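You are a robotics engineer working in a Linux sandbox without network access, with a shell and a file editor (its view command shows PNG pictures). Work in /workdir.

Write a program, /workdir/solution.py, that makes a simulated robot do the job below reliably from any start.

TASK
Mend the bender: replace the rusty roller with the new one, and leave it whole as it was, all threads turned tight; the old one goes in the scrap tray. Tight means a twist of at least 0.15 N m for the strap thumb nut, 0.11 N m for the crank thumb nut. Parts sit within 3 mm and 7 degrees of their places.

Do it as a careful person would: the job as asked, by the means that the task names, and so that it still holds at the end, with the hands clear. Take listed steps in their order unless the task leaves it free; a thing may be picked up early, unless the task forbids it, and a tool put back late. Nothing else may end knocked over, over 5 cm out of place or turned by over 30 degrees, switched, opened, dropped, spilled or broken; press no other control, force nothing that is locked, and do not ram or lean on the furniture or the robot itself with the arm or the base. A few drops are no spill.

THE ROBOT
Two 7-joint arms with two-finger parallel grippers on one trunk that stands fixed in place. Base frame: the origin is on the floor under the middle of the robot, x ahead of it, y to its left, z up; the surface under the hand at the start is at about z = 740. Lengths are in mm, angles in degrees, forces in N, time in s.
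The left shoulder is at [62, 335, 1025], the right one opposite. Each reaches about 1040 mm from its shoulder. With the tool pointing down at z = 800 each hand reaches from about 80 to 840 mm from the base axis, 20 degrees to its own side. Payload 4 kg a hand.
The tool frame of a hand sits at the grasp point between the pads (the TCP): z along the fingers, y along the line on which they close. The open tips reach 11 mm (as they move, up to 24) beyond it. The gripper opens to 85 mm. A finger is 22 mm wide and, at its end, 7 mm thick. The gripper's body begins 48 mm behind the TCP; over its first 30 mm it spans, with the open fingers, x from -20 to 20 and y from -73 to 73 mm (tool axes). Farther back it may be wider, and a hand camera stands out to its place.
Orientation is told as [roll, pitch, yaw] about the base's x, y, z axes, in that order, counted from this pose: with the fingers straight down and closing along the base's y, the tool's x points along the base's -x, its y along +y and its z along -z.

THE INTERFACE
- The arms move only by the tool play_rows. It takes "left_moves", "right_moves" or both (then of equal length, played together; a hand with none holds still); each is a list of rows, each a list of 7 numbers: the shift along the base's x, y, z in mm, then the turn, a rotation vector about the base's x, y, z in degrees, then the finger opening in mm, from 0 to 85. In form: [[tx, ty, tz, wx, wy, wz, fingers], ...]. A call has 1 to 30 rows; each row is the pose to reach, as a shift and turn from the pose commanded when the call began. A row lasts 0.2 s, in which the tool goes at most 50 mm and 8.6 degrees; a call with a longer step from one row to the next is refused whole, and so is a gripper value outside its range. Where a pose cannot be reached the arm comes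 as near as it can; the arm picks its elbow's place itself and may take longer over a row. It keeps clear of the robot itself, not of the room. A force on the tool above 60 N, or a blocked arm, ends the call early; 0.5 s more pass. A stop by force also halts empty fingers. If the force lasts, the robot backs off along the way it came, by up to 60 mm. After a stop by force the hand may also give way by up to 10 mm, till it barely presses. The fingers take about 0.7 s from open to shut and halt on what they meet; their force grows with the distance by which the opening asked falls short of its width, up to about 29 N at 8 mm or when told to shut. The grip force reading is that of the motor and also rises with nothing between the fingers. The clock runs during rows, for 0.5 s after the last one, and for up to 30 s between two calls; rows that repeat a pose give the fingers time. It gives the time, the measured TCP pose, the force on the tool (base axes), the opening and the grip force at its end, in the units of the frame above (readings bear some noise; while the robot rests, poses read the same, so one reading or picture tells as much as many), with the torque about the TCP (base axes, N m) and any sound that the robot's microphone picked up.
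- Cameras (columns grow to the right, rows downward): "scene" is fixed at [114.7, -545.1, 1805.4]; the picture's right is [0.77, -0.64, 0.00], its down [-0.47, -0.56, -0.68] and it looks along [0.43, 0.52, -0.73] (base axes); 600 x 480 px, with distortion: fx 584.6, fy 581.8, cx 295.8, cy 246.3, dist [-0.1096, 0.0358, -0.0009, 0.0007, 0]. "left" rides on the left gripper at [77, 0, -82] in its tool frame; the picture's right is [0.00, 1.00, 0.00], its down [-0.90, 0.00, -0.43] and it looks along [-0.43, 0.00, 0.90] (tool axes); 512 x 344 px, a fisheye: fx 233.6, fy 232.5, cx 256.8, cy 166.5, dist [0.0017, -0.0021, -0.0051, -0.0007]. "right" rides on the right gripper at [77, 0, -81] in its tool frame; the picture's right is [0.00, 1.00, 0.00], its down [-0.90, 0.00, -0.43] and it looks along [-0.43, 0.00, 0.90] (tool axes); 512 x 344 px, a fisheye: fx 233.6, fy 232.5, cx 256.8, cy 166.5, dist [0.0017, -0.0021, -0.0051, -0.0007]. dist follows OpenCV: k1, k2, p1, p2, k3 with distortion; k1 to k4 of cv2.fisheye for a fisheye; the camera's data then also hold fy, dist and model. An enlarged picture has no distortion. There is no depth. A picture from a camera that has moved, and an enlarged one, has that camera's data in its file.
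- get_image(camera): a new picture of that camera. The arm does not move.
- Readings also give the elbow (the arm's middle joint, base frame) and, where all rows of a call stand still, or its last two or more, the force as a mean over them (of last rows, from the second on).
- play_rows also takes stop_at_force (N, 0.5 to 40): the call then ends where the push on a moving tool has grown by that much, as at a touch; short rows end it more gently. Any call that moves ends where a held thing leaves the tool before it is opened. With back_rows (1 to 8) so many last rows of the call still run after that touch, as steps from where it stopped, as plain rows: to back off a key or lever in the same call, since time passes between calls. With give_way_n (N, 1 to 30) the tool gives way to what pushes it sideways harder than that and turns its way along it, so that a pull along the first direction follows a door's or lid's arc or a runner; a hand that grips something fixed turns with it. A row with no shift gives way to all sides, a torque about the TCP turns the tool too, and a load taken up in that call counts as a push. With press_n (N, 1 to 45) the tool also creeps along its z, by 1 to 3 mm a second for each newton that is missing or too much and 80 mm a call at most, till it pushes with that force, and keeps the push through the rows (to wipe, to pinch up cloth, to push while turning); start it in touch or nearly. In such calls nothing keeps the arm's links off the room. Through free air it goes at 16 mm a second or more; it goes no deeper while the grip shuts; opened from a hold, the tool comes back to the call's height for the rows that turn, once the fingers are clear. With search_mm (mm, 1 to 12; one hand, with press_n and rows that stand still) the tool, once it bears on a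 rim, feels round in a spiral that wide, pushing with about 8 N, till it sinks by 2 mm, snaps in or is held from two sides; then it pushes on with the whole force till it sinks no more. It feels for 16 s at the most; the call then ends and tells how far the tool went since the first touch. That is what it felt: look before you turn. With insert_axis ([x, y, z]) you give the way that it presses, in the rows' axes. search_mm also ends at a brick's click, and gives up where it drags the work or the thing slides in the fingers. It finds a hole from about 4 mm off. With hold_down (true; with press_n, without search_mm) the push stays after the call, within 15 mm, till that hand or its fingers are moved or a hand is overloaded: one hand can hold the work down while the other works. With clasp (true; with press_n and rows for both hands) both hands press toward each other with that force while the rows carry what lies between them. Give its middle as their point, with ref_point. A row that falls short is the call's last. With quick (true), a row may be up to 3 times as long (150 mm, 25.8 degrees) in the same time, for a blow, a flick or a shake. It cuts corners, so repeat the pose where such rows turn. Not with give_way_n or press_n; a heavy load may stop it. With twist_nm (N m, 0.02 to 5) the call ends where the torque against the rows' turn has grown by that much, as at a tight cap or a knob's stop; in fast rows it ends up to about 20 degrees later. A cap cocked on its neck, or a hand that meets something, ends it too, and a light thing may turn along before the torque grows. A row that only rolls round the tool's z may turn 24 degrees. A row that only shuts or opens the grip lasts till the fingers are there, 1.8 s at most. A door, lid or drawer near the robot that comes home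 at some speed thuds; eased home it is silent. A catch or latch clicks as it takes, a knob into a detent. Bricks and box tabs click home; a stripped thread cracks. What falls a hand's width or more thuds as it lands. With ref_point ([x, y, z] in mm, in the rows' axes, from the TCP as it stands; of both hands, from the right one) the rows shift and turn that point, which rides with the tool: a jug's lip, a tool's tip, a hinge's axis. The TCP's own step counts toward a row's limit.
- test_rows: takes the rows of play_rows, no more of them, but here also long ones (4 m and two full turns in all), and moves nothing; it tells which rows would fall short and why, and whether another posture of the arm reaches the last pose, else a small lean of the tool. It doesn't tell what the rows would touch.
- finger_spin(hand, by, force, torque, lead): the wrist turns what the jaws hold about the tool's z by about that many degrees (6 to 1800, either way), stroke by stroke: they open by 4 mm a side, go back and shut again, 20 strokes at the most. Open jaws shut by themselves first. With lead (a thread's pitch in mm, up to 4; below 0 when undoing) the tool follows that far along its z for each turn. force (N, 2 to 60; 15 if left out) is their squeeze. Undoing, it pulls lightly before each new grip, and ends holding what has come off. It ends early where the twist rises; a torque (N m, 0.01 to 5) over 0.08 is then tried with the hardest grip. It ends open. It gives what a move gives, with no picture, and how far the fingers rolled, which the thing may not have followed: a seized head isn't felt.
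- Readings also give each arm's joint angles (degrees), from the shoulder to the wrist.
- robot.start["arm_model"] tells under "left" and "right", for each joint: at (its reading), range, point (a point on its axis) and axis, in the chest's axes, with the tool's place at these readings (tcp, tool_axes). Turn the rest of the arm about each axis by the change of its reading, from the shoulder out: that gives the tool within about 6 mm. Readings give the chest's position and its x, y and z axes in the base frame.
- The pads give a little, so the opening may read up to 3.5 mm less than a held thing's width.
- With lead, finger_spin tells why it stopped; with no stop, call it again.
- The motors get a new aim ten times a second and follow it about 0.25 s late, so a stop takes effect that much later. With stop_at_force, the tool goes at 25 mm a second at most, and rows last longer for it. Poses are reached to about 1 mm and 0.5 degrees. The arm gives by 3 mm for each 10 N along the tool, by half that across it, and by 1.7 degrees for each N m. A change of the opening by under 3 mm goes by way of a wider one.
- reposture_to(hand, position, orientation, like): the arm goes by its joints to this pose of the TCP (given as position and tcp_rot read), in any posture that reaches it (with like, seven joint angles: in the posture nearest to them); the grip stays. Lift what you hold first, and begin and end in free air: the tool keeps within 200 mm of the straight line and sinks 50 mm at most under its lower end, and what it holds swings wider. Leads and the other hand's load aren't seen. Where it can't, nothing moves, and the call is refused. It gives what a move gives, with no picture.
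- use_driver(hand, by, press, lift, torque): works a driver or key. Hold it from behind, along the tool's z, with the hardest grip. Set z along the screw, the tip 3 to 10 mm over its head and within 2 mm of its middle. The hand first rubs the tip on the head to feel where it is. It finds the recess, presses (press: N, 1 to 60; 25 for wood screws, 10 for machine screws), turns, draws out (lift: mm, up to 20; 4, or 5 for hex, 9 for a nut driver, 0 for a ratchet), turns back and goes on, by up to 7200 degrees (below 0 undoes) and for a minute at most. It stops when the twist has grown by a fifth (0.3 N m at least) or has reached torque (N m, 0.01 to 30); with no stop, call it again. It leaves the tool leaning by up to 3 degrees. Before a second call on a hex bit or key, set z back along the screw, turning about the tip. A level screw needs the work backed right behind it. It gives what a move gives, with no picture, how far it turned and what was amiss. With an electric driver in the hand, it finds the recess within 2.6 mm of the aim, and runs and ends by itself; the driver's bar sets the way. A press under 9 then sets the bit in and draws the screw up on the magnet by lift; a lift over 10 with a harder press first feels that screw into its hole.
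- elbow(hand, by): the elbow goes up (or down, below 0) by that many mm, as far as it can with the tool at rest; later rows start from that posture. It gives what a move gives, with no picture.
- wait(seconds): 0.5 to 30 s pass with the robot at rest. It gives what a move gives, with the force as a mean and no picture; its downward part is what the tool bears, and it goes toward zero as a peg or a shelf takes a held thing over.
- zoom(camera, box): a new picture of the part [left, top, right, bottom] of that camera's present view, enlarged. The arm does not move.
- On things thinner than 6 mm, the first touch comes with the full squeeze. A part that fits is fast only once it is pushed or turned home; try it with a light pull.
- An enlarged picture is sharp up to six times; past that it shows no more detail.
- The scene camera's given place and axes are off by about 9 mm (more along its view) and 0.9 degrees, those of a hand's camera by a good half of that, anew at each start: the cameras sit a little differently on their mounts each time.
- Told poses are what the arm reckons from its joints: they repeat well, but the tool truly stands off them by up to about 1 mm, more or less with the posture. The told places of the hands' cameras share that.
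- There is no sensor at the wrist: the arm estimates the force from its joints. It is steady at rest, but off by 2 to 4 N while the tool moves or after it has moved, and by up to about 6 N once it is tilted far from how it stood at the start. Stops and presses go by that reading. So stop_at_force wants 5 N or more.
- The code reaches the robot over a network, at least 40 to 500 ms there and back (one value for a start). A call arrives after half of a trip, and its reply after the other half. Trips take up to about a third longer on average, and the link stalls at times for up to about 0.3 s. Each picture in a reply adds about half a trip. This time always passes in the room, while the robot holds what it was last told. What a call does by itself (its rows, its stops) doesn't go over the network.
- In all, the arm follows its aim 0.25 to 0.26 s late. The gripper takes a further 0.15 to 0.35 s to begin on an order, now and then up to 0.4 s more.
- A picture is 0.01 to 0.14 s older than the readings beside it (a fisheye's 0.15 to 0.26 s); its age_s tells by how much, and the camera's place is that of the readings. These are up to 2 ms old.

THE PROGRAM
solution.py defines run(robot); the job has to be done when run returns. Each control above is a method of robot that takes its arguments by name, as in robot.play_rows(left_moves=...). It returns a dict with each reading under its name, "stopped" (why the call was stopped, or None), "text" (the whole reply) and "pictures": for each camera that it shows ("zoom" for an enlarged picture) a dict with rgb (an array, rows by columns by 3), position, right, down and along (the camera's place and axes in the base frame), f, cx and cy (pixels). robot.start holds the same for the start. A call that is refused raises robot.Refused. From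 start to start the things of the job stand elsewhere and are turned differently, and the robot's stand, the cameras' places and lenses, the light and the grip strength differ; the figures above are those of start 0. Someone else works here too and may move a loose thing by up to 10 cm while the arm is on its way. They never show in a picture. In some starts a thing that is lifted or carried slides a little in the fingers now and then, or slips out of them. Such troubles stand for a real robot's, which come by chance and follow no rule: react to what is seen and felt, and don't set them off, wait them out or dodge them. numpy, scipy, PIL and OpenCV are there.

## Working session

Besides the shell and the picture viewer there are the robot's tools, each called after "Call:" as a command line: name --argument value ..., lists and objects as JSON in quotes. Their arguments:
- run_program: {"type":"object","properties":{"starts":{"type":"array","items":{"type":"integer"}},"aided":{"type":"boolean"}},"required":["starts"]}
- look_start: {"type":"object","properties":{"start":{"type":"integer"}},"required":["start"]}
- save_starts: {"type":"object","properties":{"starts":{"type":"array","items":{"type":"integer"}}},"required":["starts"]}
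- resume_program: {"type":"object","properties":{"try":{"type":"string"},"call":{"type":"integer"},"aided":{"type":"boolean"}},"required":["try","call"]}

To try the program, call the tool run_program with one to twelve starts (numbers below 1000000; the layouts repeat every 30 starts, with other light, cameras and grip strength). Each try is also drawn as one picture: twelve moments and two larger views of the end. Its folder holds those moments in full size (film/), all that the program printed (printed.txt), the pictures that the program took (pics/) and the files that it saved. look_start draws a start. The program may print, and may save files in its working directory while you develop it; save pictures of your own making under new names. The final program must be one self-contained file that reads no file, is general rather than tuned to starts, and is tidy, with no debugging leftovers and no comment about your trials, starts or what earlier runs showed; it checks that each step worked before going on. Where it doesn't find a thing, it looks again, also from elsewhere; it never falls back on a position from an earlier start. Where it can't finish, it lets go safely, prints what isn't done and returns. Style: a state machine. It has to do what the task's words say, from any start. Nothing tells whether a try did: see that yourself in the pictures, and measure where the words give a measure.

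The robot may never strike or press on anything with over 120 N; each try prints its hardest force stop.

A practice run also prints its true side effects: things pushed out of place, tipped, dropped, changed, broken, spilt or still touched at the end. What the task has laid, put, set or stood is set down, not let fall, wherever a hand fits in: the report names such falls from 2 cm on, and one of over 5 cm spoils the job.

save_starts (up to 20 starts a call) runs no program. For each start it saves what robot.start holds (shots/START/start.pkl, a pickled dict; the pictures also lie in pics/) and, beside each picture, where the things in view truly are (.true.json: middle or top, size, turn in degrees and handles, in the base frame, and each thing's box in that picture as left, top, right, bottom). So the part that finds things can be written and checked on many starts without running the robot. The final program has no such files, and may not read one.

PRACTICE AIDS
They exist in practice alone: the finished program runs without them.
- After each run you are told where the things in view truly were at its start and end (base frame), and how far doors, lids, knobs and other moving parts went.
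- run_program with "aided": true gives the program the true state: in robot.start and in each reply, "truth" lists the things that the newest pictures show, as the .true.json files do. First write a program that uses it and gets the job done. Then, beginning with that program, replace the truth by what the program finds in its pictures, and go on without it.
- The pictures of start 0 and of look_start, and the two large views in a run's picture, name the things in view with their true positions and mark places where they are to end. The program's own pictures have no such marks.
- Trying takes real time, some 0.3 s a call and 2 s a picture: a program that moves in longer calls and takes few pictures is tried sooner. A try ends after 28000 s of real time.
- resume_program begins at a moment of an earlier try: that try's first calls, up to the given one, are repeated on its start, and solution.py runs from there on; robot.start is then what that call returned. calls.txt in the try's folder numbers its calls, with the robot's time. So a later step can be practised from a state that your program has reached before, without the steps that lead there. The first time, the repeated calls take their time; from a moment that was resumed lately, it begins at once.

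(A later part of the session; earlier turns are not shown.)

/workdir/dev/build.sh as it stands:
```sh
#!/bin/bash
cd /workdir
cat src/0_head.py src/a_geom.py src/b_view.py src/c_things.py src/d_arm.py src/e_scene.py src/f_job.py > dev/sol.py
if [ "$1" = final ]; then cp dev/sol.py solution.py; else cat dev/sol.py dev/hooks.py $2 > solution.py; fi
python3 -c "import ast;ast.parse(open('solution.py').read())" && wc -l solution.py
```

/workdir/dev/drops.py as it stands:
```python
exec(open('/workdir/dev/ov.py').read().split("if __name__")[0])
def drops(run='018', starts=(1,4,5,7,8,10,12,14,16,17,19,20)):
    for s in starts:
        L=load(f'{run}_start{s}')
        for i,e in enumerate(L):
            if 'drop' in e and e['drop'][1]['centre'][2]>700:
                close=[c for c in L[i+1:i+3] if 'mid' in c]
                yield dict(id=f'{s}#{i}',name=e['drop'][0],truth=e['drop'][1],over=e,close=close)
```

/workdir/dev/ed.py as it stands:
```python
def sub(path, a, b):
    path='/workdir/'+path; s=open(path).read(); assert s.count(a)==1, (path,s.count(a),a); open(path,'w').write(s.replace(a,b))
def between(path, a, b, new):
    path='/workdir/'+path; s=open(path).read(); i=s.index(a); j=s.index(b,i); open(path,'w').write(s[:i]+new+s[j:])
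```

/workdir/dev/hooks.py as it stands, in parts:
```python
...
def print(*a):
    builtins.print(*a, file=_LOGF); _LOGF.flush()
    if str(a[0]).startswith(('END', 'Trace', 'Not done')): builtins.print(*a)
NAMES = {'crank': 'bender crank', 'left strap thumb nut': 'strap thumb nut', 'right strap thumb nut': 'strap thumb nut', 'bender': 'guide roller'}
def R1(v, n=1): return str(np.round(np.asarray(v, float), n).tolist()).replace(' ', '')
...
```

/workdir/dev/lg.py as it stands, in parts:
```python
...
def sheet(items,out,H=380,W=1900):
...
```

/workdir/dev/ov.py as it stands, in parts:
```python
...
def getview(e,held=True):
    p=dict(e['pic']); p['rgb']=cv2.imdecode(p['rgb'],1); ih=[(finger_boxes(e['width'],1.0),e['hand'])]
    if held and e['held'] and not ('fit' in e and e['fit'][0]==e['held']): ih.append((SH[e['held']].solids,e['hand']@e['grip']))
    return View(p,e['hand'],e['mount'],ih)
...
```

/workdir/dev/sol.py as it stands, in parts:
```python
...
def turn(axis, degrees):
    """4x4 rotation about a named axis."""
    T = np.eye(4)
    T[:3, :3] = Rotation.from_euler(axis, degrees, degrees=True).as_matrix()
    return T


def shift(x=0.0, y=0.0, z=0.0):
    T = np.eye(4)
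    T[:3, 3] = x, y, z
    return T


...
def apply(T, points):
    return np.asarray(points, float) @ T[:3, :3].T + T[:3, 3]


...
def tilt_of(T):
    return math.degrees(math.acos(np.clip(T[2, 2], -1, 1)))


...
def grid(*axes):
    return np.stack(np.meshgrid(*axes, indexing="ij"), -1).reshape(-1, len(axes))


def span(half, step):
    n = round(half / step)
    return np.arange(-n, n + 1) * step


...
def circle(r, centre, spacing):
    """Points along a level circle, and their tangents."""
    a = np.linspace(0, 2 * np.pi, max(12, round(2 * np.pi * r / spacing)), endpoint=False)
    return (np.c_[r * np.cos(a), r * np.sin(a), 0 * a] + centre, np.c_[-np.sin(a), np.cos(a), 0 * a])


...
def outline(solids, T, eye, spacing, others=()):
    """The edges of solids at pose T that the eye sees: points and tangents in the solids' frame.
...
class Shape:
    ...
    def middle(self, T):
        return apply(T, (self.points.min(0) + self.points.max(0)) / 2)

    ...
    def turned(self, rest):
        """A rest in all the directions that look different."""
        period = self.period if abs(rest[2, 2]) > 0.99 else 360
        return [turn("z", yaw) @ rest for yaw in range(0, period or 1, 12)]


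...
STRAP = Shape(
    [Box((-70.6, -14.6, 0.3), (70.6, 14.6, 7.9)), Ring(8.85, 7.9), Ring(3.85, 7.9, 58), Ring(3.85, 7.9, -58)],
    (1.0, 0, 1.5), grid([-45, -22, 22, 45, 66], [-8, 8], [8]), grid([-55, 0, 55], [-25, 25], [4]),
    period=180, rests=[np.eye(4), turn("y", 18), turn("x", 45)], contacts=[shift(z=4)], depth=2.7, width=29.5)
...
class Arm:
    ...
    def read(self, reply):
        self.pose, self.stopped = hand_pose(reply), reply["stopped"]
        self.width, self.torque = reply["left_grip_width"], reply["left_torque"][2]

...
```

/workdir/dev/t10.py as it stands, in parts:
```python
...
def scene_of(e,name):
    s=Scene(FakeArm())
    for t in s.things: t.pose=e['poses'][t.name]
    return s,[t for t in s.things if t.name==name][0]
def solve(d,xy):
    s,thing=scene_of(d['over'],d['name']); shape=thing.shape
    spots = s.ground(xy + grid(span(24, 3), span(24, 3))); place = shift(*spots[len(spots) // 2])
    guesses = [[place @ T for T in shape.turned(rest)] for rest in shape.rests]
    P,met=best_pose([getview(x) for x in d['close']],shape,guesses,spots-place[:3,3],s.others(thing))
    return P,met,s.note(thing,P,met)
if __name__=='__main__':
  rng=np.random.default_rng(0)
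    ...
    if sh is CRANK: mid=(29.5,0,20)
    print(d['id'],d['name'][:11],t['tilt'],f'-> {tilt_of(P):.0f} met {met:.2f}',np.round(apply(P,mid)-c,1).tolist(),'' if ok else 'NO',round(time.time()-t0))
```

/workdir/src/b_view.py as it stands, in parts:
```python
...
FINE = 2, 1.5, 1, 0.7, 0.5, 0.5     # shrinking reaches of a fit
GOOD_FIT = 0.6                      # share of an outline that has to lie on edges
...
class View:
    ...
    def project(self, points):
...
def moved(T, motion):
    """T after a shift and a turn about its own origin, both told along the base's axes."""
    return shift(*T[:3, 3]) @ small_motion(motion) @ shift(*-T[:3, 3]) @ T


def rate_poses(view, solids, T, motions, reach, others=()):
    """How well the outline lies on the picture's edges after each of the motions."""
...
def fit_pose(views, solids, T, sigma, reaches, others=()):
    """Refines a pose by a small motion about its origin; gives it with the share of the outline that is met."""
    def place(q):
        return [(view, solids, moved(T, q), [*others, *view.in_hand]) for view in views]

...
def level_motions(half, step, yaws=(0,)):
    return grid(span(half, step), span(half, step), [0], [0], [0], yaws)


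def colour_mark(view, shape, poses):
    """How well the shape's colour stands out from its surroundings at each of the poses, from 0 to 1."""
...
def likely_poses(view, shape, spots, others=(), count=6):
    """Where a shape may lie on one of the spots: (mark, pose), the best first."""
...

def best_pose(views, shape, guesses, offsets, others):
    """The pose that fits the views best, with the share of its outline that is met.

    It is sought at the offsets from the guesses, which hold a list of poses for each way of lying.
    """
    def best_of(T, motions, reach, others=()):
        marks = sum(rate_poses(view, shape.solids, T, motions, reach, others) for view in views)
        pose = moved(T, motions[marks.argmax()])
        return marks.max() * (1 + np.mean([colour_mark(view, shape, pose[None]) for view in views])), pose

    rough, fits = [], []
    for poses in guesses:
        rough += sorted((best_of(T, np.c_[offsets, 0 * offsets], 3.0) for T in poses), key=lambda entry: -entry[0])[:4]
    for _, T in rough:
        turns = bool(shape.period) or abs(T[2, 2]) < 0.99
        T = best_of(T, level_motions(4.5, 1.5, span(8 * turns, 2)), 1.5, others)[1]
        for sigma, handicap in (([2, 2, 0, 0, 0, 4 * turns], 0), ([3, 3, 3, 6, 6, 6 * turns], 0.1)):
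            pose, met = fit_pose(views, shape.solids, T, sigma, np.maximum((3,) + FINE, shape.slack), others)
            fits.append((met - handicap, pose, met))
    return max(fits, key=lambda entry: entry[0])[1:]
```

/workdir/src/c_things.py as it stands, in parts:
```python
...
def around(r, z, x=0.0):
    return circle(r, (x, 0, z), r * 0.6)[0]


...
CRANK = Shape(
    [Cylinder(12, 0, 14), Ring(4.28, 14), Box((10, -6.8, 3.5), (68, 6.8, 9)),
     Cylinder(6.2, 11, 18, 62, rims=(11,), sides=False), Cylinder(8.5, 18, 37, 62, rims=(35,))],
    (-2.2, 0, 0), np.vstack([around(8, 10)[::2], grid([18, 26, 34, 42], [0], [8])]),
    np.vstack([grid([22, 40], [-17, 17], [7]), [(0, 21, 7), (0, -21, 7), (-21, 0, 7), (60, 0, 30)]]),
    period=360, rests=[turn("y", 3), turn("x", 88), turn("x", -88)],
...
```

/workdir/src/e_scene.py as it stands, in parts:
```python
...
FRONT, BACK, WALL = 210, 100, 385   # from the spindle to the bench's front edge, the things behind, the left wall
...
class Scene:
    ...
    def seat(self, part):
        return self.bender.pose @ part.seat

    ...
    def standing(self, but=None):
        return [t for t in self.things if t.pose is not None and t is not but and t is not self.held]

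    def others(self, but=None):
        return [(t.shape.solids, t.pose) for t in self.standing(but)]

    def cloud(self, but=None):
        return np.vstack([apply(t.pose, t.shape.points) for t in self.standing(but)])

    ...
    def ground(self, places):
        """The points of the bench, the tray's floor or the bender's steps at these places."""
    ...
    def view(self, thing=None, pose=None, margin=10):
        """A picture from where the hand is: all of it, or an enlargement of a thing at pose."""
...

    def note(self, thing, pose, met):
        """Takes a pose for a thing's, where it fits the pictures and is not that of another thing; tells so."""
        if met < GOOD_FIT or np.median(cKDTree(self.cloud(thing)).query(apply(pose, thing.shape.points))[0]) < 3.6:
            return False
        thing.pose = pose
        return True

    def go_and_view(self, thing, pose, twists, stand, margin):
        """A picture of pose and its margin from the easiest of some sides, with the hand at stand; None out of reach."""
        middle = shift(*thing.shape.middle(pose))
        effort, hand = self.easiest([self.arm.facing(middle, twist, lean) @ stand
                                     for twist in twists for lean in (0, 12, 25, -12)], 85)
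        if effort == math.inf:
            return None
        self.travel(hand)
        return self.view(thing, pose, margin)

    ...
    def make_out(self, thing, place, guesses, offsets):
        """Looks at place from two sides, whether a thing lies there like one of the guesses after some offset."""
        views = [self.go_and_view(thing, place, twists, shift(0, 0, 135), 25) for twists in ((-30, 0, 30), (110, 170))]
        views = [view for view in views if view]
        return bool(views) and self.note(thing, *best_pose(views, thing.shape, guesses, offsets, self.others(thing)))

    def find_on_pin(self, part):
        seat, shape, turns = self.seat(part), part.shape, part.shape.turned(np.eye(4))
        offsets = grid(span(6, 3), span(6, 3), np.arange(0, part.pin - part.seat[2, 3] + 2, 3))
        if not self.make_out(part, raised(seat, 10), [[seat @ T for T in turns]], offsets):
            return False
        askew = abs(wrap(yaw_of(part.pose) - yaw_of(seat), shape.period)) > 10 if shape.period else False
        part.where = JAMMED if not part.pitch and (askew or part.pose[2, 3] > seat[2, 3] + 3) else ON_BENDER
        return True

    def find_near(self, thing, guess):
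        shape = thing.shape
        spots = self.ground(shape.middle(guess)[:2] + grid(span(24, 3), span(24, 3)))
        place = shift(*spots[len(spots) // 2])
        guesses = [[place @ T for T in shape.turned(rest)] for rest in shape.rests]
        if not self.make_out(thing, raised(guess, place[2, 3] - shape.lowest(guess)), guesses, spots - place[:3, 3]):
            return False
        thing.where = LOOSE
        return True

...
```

View /workdir/dev/a.png

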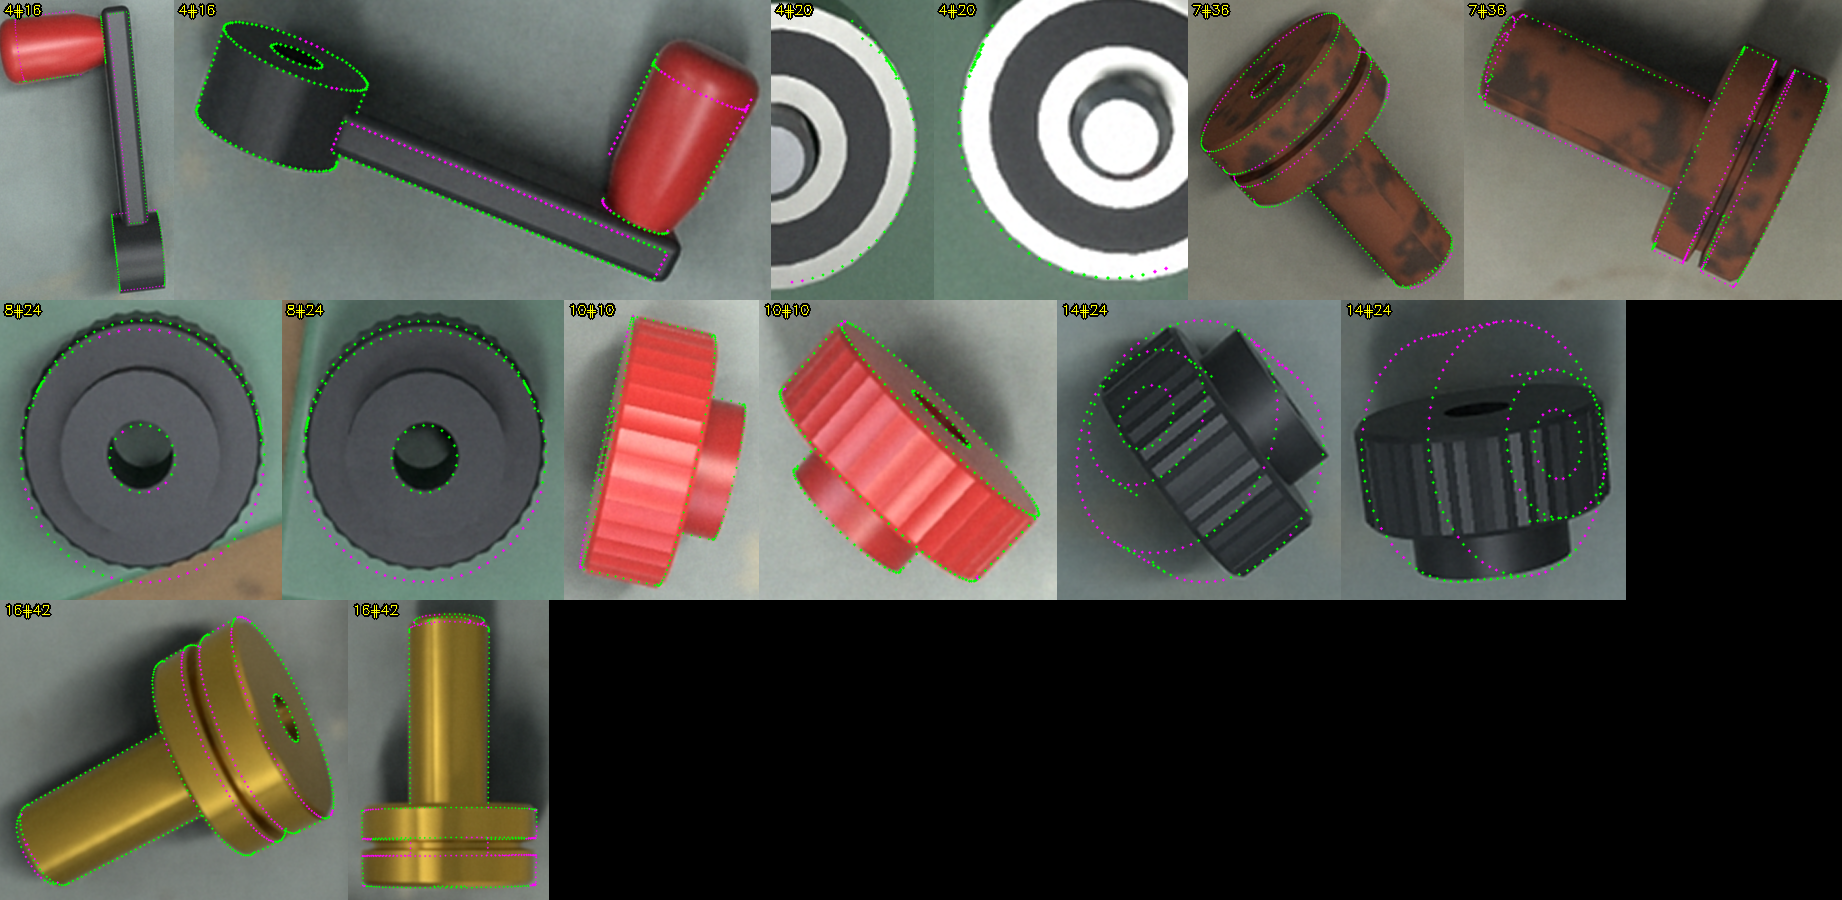

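```bash
cd /workdir/dev; cat > t13.py <<'E'
exec(open('t10.py').read().split("if __name__")[0])
for d in drops():
    if d['id'] not in sys.argv[1:]: continue
    t=d['truth']; c=np.array(t['centre']); s,thing=scene_of(d['over'],d['name']); shape=thing.shape
    views=[getview(x) for x in d['close']]; print(d['id'],t)
    for reach,step in ((3,3),(2,2),(1.5,1.5)):
        spots = s.ground(c[:2]+(5,7) + grid(span(24, step), span(24, step))); place = shift(*spots[len(spots) // 2]); off=spots-place[:3,3]; mo=np.c_[off,0*off]
        for rest in shape.rests:
            if abs(tilt_of(rest)-t['tilt'])>5: continue
            r=[]
            for k,T in enumerate(shape.turned(rest)):
                T=place@T; m=sum(rate_poses(v,shape.solids,T,mo,reach) for v in views)/2
                top=np.argsort(-m)[:40]; P=np.array([moved(T,x) for x in mo[top]]); col=np.mean([colour_mark(v,shape,P) for v in views],0); j=(m[top]*(.3+col)).argmax()
                r.append((round(float(m[top][j]),2),round(float(col[j]),2),k*12,round(float(np.linalg.norm(shape.middle(P[j])-c)))))
            print(reach,sorted(r,key=lambda x:-x[0]*(.3+x[1]))[:6])
E
python3 t13.py 14#24 8#24 4#20 10#10
```

```text
4#20 {'name': 'strap thumb nut', 'centre': [521.0, 154.0, 784.0], 'size': [25.0, 25.0, 15.0], 'yaw': -77.0, 'tilt': 90, 'foot_top_z': [767.0, 800.0]}
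3 [(0.36, 0.83, 192, 9), (0.33, 0.89, 0, 20), (0.34, 0.81, 204, 13), (0.29, 0.91, 348, 21), (0.25, 0.96, 168, 29), (0.26, 0.91, 264, 6)]
2 [(0.38, 0.82, 192, 15), (0.26, 0.87, 204, 8), (0.25, 0.91, 348, 21), (0.26, 0.84, 0, 19), (0.24, 0.92, 276, 7), (0.24, 0.9, 264, 7)]
1.5 [(0.32, 0.91, 192, 8), (0.27, 0.91, 276, 7), (0.26, 0.88, 0, 23), (0.25, 0.91, 264, 6), (0.24, 0.91, 348, 24), (0.25, 0.82, 204, 9)]
8#24 {'name': 'strap thumb nut', 'centre': [598.0, 146.0, 779.0], 'size': [25.0, 25.0, 15.0], 'yaw': -67.0, 'tilt': 180, 'foot_top_z': [772.0, 787.0]}
3 [(0.89, 0.7, 0, 2)]
2 [(0.89, 0.71, 0, 2)]
1.5 [(0.86, 0.72, 0, 1)]
10#10 {'name': 'crank thumb nut', 'centre': [414.0, 0.0, 754.0], 'size': [30.0, 30.0, 15.0], 'yaw': -55.0, 'tilt': 90, 'foot_top_z': [734.0, 773.0]}
3 [(0.4, 0.95, 204, 6), (0.58, 0.43, 216, 6), (0.65, 0.32, 36, 2), (0.39, 0.65, 24, 2), (0.28, 0.95, 240, 3), (0.24, 0.96, 60, 5)]
2 [(0.52, 0.77, 216, 6), (0.62, 0.47, 36, 2), (0.38, 0.91, 204, 7), (0.32, 0.65, 24, 2), (0.25, 0.91, 228, 8), (0.23, 0.85, 192, 3)]
1.5 [(0.57, 0.66, 216, 6), (0.34, 0.95, 204, 6), (0.68, 0.31, 36, 1), (0.24, 0.97, 228, 8), (0.26, 0.65, 24, 2), (0.2, 0.83, 192, 3)]
14#24 {'name': 'strap thumb nut', 'centre': [385.0, 271.0, 752.0], 'size': [25.0, 25.0, 15.0], 'yaw': -153.0, 'tilt': 90, 'foot_top_z': [735.0, 768.0]}
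3 [(0.26, 0.88, 228, 14), (0.36, 0.55, 24, 7), (0.34, 0.59, 48, 7), (0.28, 0.69, 36, 7), (0.3, 0.62, 0, 11), (0.32, 0.52, 192, 7)]
2 [(0.48, 0.47, 120, 1), (0.28, 0.73, 108, 3), (0.33, 0.55, 24, 7), (0.25, 0.73, 192, 5), (0.27, 0.64, 300, 17), (0.26, 0.66, 36, 9)]
1.5 [(0.6, 0.38, 120, 1), (0.29, 0.79, 108, 4), (0.31, 0.69, 24, 6), (0.24, 0.76, 192, 6), (0.3, 0.54, 36, 7), (0.23, 0.76, 300, 17)]
```

```bash
cd /workdir; python3 - <<'E'
exec(open('dev/ed.py').read())
s=open('src/b_view.py').read(); i=s.index('def best_pose')
open('src/b_view.py','w').write(s[:i]+'''def best_pose(views, shape, guesses, offsets, others, free):
    """The pose that fits the views best, with the share of its outline that is met.

    It is sought at the offsets from the guesses, which hold a list of poses for each way of lying.
    free(pose) tells whether the shape has room there.
    """
    def rate(T, motions, reach):
        return sum(rate_poses(view, shape.solids, T, motions, reach) for view in views)

    starts, fits = [], [(0.0, guesses[0][0], 0.0)]
    for poses in guesses:
        marks = np.array([rate(T, np.c_[offsets, 0 * offsets], 2.0) for T in poses])
        for _ in range(5):
            which, where = np.unravel_index(marks.argmax(), marks.shape)
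            marks[which, np.linalg.norm(offsets - offsets[where], axis=1) < 7] = -np.inf
            starts.append(shift(*offsets[where]) @ poses[which])
    for T in filter(free, starts):
        turns = bool(shape.period) or abs(T[2, 2]) < 0.99
        motions = level_motions(4.5, 1.5, span(8 * turns, 2))
        T = moved(T, motions[rate(T, motions, 1.5).argmax()])
        for sigma, handicap in (([2, 2, 0, 0, 0, 4 * turns], 0), ([3, 3, 3, 6, 6, 6 * turns], 0.12)):
            pose, met = fit_pose(views, shape.solids, T, sigma, np.maximum((3,) + FINE, shape.slack), others)
            fits.append((free(pose) * met - handicap, pose, met))
    return max(fits, key=lambda entry: entry[0])[1:]

''')
between('src/e_scene.py','    def note(self','    def go_and_view','''    def has_room(self, thing, pose):
        """Whether a pose of a thing is not merely the outline of another one."""
        return np.median(cKDTree(self.cloud(thing)).query(apply(pose, thing.shape.points))[0]) > 3.6

    def note(self, thing, pose, met):
        """Takes a pose that fits the pictures for a thing's own; tells whether it did."""
        found = met > GOOD_FIT - 0.1 * (tilt_of(pose) > 45) and self.has_room(thing, pose)
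        if found:
            thing.pose = pose
        return found

''')
sub('src/e_scene.py','''        return bool(views) and self.note(thing, *best_pose(views, thing.shape, guesses, offsets, self.others(thing)))''','''        return bool(views) and self.note(thing, *best_pose(views, thing.shape, guesses, offsets, self.others(thing),
                                                           functools.partial(self.has_room, thing)))''')
sub('src/e_scene.py','grid(span(24, 3), span(24, 3))','grid(span(24, 2), span(24, 2))')
sub('src/e_scene.py','grid(span(6, 3), span(6, 3), np.arange(0, part.pin - part.seat[2, 3] + 2, 3))','grid(span(6, 2), span(6, 2), np.arange(0, part.pin - part.seat[2, 3] + 2, 2))')
sub('dev/t10.py','grid(span(24, 3), span(24, 3))','grid(span(24, 2), span(24, 2))')
sub('dev/t10.py','s.others(thing))','s.others(thing),functools.partial(s.has_room,thing))')
sub('dev/t10.py',"""    print(d['id'],d['name'][:11]""","""    if not ok or np.linalg.norm(apply(P,mid)-c)>2.5 or (abs(tilt_of(P)-t['tilt'])>6 and sh is not STRAP) or met<.65 or time.time()-t0>12: print(d['id'],d['name'][:11]""")
E
dev/build.sh; cd dev; time python3 t10.py
```

```text
1581 solution.py
4#16 crank 88 -> 88 met 0.59 [-10.4, -25.1, 1.6]  7
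19#17 crank 88 -> 88 met 0.61 [-0.8, -0.3, 1.6]  7
20#16 crank 88 -> 88 met 0.64 [0.2, 0.4, 1.6]  7
7#48 new roller 0 -> 1 met 0.87 [1.7, 0.7, 2.8]  6
16#42 new roller 105 -> 105 met 0.61 [0.3, -0.5, 0.6]  7
20#42 new roller 105 -> 105 met 0.63 [0.0, -0.6, 0.6]  7
7#24 right strap 50 -> 49 met 0.86 [1.4, -1.4, 4.0]  6
8#24 right strap 180 -> 0 met 0.82 [0.1, 0.3, 0.5]  6
7#30 top strap 0 -> 3 met 0.87 [1.7, 1.3, 2.2]  6
7#36 rusty rolle 105 -> 107 met 0.71 [2.4, -2.3, -1.0]  7
real	6m11.316s
user	5m47.465s
sys	0m23.670s
```

```bash
cd /workdir; python3 - <<'E'
exec(open('dev/ed.py').read())
sub('src/b_view.py','np.c_[offsets, 0 * offsets], 2.0) for T in poses','np.c_[offsets, 0 * offsets], 3.0 if shape.period else 2.0) for T in poses')
sub('src/b_view.py','''            fits.append((free(pose) * met - handicap, pose, met))
''','''            length = sum(len(outline(shape.solids, pose, view.eye, 1.0, others)[0]) for view in views)
            fits.append((length * (free(pose) * met - handicap), pose, met))
''')
sub('src/b_view.py','(([2, 2, 0, 0, 0, 4 * turns], 0), ([3, 3, 3, 6, 6, 6 * turns], 0.12))','(([2, 2, 0, 0, 0, 4 * turns], 0.4), ([3, 3, 3, 6, 6, 6 * turns], 0.52))')
E
dev/build.sh; cd dev; (python3 t10.py crank > o1 &  python3 t10.py strap > o2; wait; python3 t10.py roller); cat o1 o2
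```

```text
1582 solution.py
7#48 new roller 0 -> 1 met 0.87 [1.7, 0.6, 2.8]  7
16#42 new roller 105 -> 105 met 0.61 [0.3, -0.5, 0.6]  7
20#42 new roller 105 -> 105 met 0.61 [0.1, -0.5, 0.6]  7
7#36 rusty rolle 105 -> 107 met 0.70 [2.3, -2.3, -1.0]  8
4#16 crank 88 -> 88 met 0.59 [-10.4, -25.1, 1.6]  7
19#17 crank 88 -> 88 met 0.61 [-0.8, -0.3, 1.6]  6
20#16 crank 88 -> 88 met 0.64 [0.2, 0.4, 1.6]  7
7#24 right strap 50 -> 49 met 0.85 [1.3, -1.6, 4.0]  7
7#30 top strap 0 -> 3 met 0.87 [1.7, 1.3, 2.2]  6
```

```bash
cd /workdir; python3 - <<'E'
exec(open('dev/ed.py').read())
sub('src/b_view.py','''            fits.append((length * (free(pose) * met - handicap), pose, met))
''','''            colour = np.mean([colour_mark(view, shape, pose[None]) for view in views])
            fits.append((length * (free(pose) * met + 0.15 * colour - handicap), pose, met))
''')
sub('src/b_view.py','4 * turns], 0.4), ([3, 3, 3, 6, 6, 6 * turns], 0.52))','4 * turns], 0.45), ([3, 3, 3, 6, 6, 6 * turns], 0.57))')
sub('src/c_things.py','''    (-2.2, 0, 0), np.vstack([around(8, 10)[::2], grid([18, 26, 34, 42], [0], [8])]),
    np.vstack([grid([22, 40], [-17, 17], [7]), [(0, 21, 7), (0, -21, 7), (-21, 0, 7), (60, 0, 30)]]),''','''    (0, -2.2, 0), np.vstack([around(8, 10)[::2], grid([18, 26, 34, 42], [0], [8]), grid([59, 65], [0], [22, 32])]),
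    np.vstack([grid([22, 40], [-17, 17], [-4, 20]), [(0, 21, -8), (0, -21, 22), (-21, 0, 7), (82, 0, 20)]]),''')
E
dev/build.sh; cd dev; cat > t9.py <<'E'
exec(open('t10.py').read().split("if __name__")[0])
for d in sorted(drops(), key=lambda d:(d['name'][-9:],d['truth']['tilt'])):
    t=d['truth']; e=d['over']; b=e['poses']['bender'][:3,3]; c=np.array(t['centre']); sh=SH[d['name']]
    if c[2]-b[2]>50 and np.hypot(*(c-b)[:2])<60: continue
    if sys.argv[1] not in d['name']: continue
    s,thing=scene_of(e,d['name']); x,y=b[:2]
    places = grid(x + np.arange(-FRONT, 300, 5), y + np.arange(-440, WALL, 5))
    known = [apply(t.pose, t.shape.points)[:, :2] for t in s.standing(thing) if t is not s.bender]
    kc=[q.shape.middle(q.pose) for q in s.standing(thing)]
    for q in e['truth']:
        if 'centre' in q and q['name'] in ('bender crank','strap thumb nut','crank thumb nut','top strap') and np.linalg.norm(q['centre']-c)>3 and q['centre'][2]<790:
            known.append(apply(shift(*q['centre'])@turn('z',q['yaw']),grid(span(q['size'][0]/2,3),span(16,3),[0]))[:,:2])
    spots = s.ground(places[cKDTree(np.vstack(known or [(0, 0)])).query(places)[0] > 6])
    t0=time.time(); f=likely_poses(getview(e),sh,spots,s.others(thing)); tried=[]
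    for m,p in f:
        mid=sh.middle(p)
        if all(np.linalg.norm(mid-o[1])>20 for o in tried): tried.append((m,mid))
    ds=[np.abs((mid-c)[:2]).max() for m,mid in tried]; r=[i for i,x in enumerate(ds) if x<24]
    if r[:1]!=[0] or tried[0][0]<.3 or sh is CRANK: print(d['id'],d['name'][:14],np.round(c-b).astype(int).tolist(),t['tilt'],'rank',r[:1],[(round(float(tried[i][0]),2),round(ds[i])) for i in r[:1]],'top',[round(float(m),2) for m,p in tried[:3]],round(time.time()-t0,1))
E
(python3 t10.py crank > o1; python3 t9.py roller >>o1) &  python3 t9.py crank > o2; python3 t9.py strap >> o2; wait; cat o1 o2
```

```text
1583 solution.py
4#16 crank 88 -> 88 met 0.58 [-0.5, 0.6, 1.6]  6
19#17 crank 88 -> 88 met 0.61 [-0.8, -0.3, 1.6]  7
20#16 crank 88 -> 88 met 0.64 [0.2, 0.4, 1.6]  6
17#40 new roller [-23, -118, 26] 0 rank [0] [(0.23, 1)] top [0.23, 0.14, 0.12] 5.0
17#34 rusty roller [96, -61, 30] 0 rank [] [] top [0.51, 0.39, 0.37] 5.4
5#41 rusty roller [92, -70, 14] 105 rank [] [] top [0.65, 0.42, 0.41] 5.2
7#36 rusty roller [146, -95, 14] 105 rank [] [] top [0.48, 0.41, 0.37] 5.3
8#36 rusty roller [92, -46, 14] 105 rank [2] [(0.41, 16)] top [0.52, 0.5, 0.41] 5.3
10#34 rusty roller [91, -39, 14] 105 rank [4] [(0.34, 11)] top [0.56, 0.48, 0.43] 5.4
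16#36 rusty roller [118, -33, 14] 105 rank [9] [(0.24, 5)] top [0.37, 0.37, 0.36] 5.4
8#16 crank [-131, -58, 19] 3 rank [0] [(0.69, 2)] top [0.69, 0.44, 0.44] 5.7
16#16 crank [-164, -76, 19] 3 rank [0] [(0.75, 2)] top [0.75, 0.55, 0.53] 5.8
1#16 crank [-116, 62, 11] 88 rank [] [] top [0.58, 0.51, 0.47] 5.9
4#16 crank [-135, -13, 11] 88 rank [0] [(0.53, 1)] top [0.53, 0.48, 0.47] 5.8
5#17 crank [-91, -103, 11] 88 rank [0] [(0.51, 3)] top [0.51, 0.36, 0.34] 5.5
7#16 crank [-120, -60, 11] 88 rank [0] [(0.53, 3)] top [0.53, 0.47, 0.41] 5.8
19#17 crank [-172, 22, 11] 88 rank [4] [(0.41, 3)] top [0.68, 0.45, 0.44] 5.9
20#16 crank [-157, -49, 11] 88 rank [0] [(0.53, 6)] top [0.53, 0.51, 0.44] 6.1
4#10 crank thumb nu [-29, -82, 39] 0 rank [1] [(0.79, 3)] top [0.85, 0.79, 0.6] 5.8
20#10 crank thumb nu [-3, -176, 7] 0 rank [1] [(0.78, 4)] top [0.83, 0.78, 0.53] 5.5
10#10 crank thumb nu [-82, -210, 14] 90 rank [1] [(0.78, 2)] top [0.84, 0.78, 0.6] 5.6
19#10 crank thumb nu [-21, -132, 15] 134 rank [1] [(0.73, 2)] top [0.8, 0.73, 0.52] 5.6
16#10 crank thumb nu [-35, -207, 7] 180 rank [1] [(0.82, 3)] top [0.86, 0.82, 0.44] 5.5
1#20 left strap thu [-86, -68, 7] 0 rank [] [] top [0.83, 0.45, 0.43] 5.5
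10#18 left strap thu [-111, 23, 7] 0 rank [] [] top [0.8, 0.53, 0.42] 5.4
4#20 left strap thu [-24, -6, 44] 90 rank [1] [(0.47, 3)] top [0.54, 0.47, 0.42] 5.4
10#28 top strap [-35, 113, 27] 19 rank [] [] top [0.42, 0.3, 0.29] 3.4
20#30 top strap [-19, -45, 45] 43 rank [] [] top [0.21, 0.18, 0.16] 3.1
```

```bash
cd /workdir/dev; cat > t14.py <<'E'
src=open('t9.py').read()
src=src.replace("if sys.argv[1] not in d['name']: continue","if d['id'] not in sys.argv[1:]: continue")
src=src.replace("    if r[:1]!=[0]","""    v=getview(e); im=cv2.resize(v.rgb,None,fx=1.25,fy=1.25)
    cv2.circle(im,tuple((v.project(c)*1.25).astype(int)),14,(0,255,0),1)
    for i,(m,mid) in enumerate(tried[:4]): cv2.putText(im,str(i),tuple((v.project(mid)*1.25).astype(int)),0,.6,(255,255,0),2)
    ims.append((d['id'],im))
    if r[:1]!=[0]""")
import sys
ims=[]; exec(src); sheet(ims,'/workdir/dev/a.png',430)
E
python3 t14.py 1#16 19#17 1#20 10#18 7#36 10#28
```

```text
1#16 crank [-116, 62, 11] 88 rank [] [] top [0.58, 0.51, 0.47] 5.7
19#17 crank [-172, 22, 11] 88 rank [4] [(0.41, 3)] top [0.68, 0.45, 0.44] 5.5
1#20 left strap thu [-86, -68, 7] 0 rank [] [] top [0.83, 0.45, 0.43] 5.4
10#18 left strap thu [-111, 23, 7] 0 rank [] [] top [0.8, 0.53, 0.42] 5.5
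10#28 top strap [-35, 113, 27] 19 rank [] [] top [0.42, 0.3, 0.29] 3.7
7#36 rusty roller [146, -95, 14] 105 rank [] [] top [0.48, 0.41, 0.37] 5.2
```

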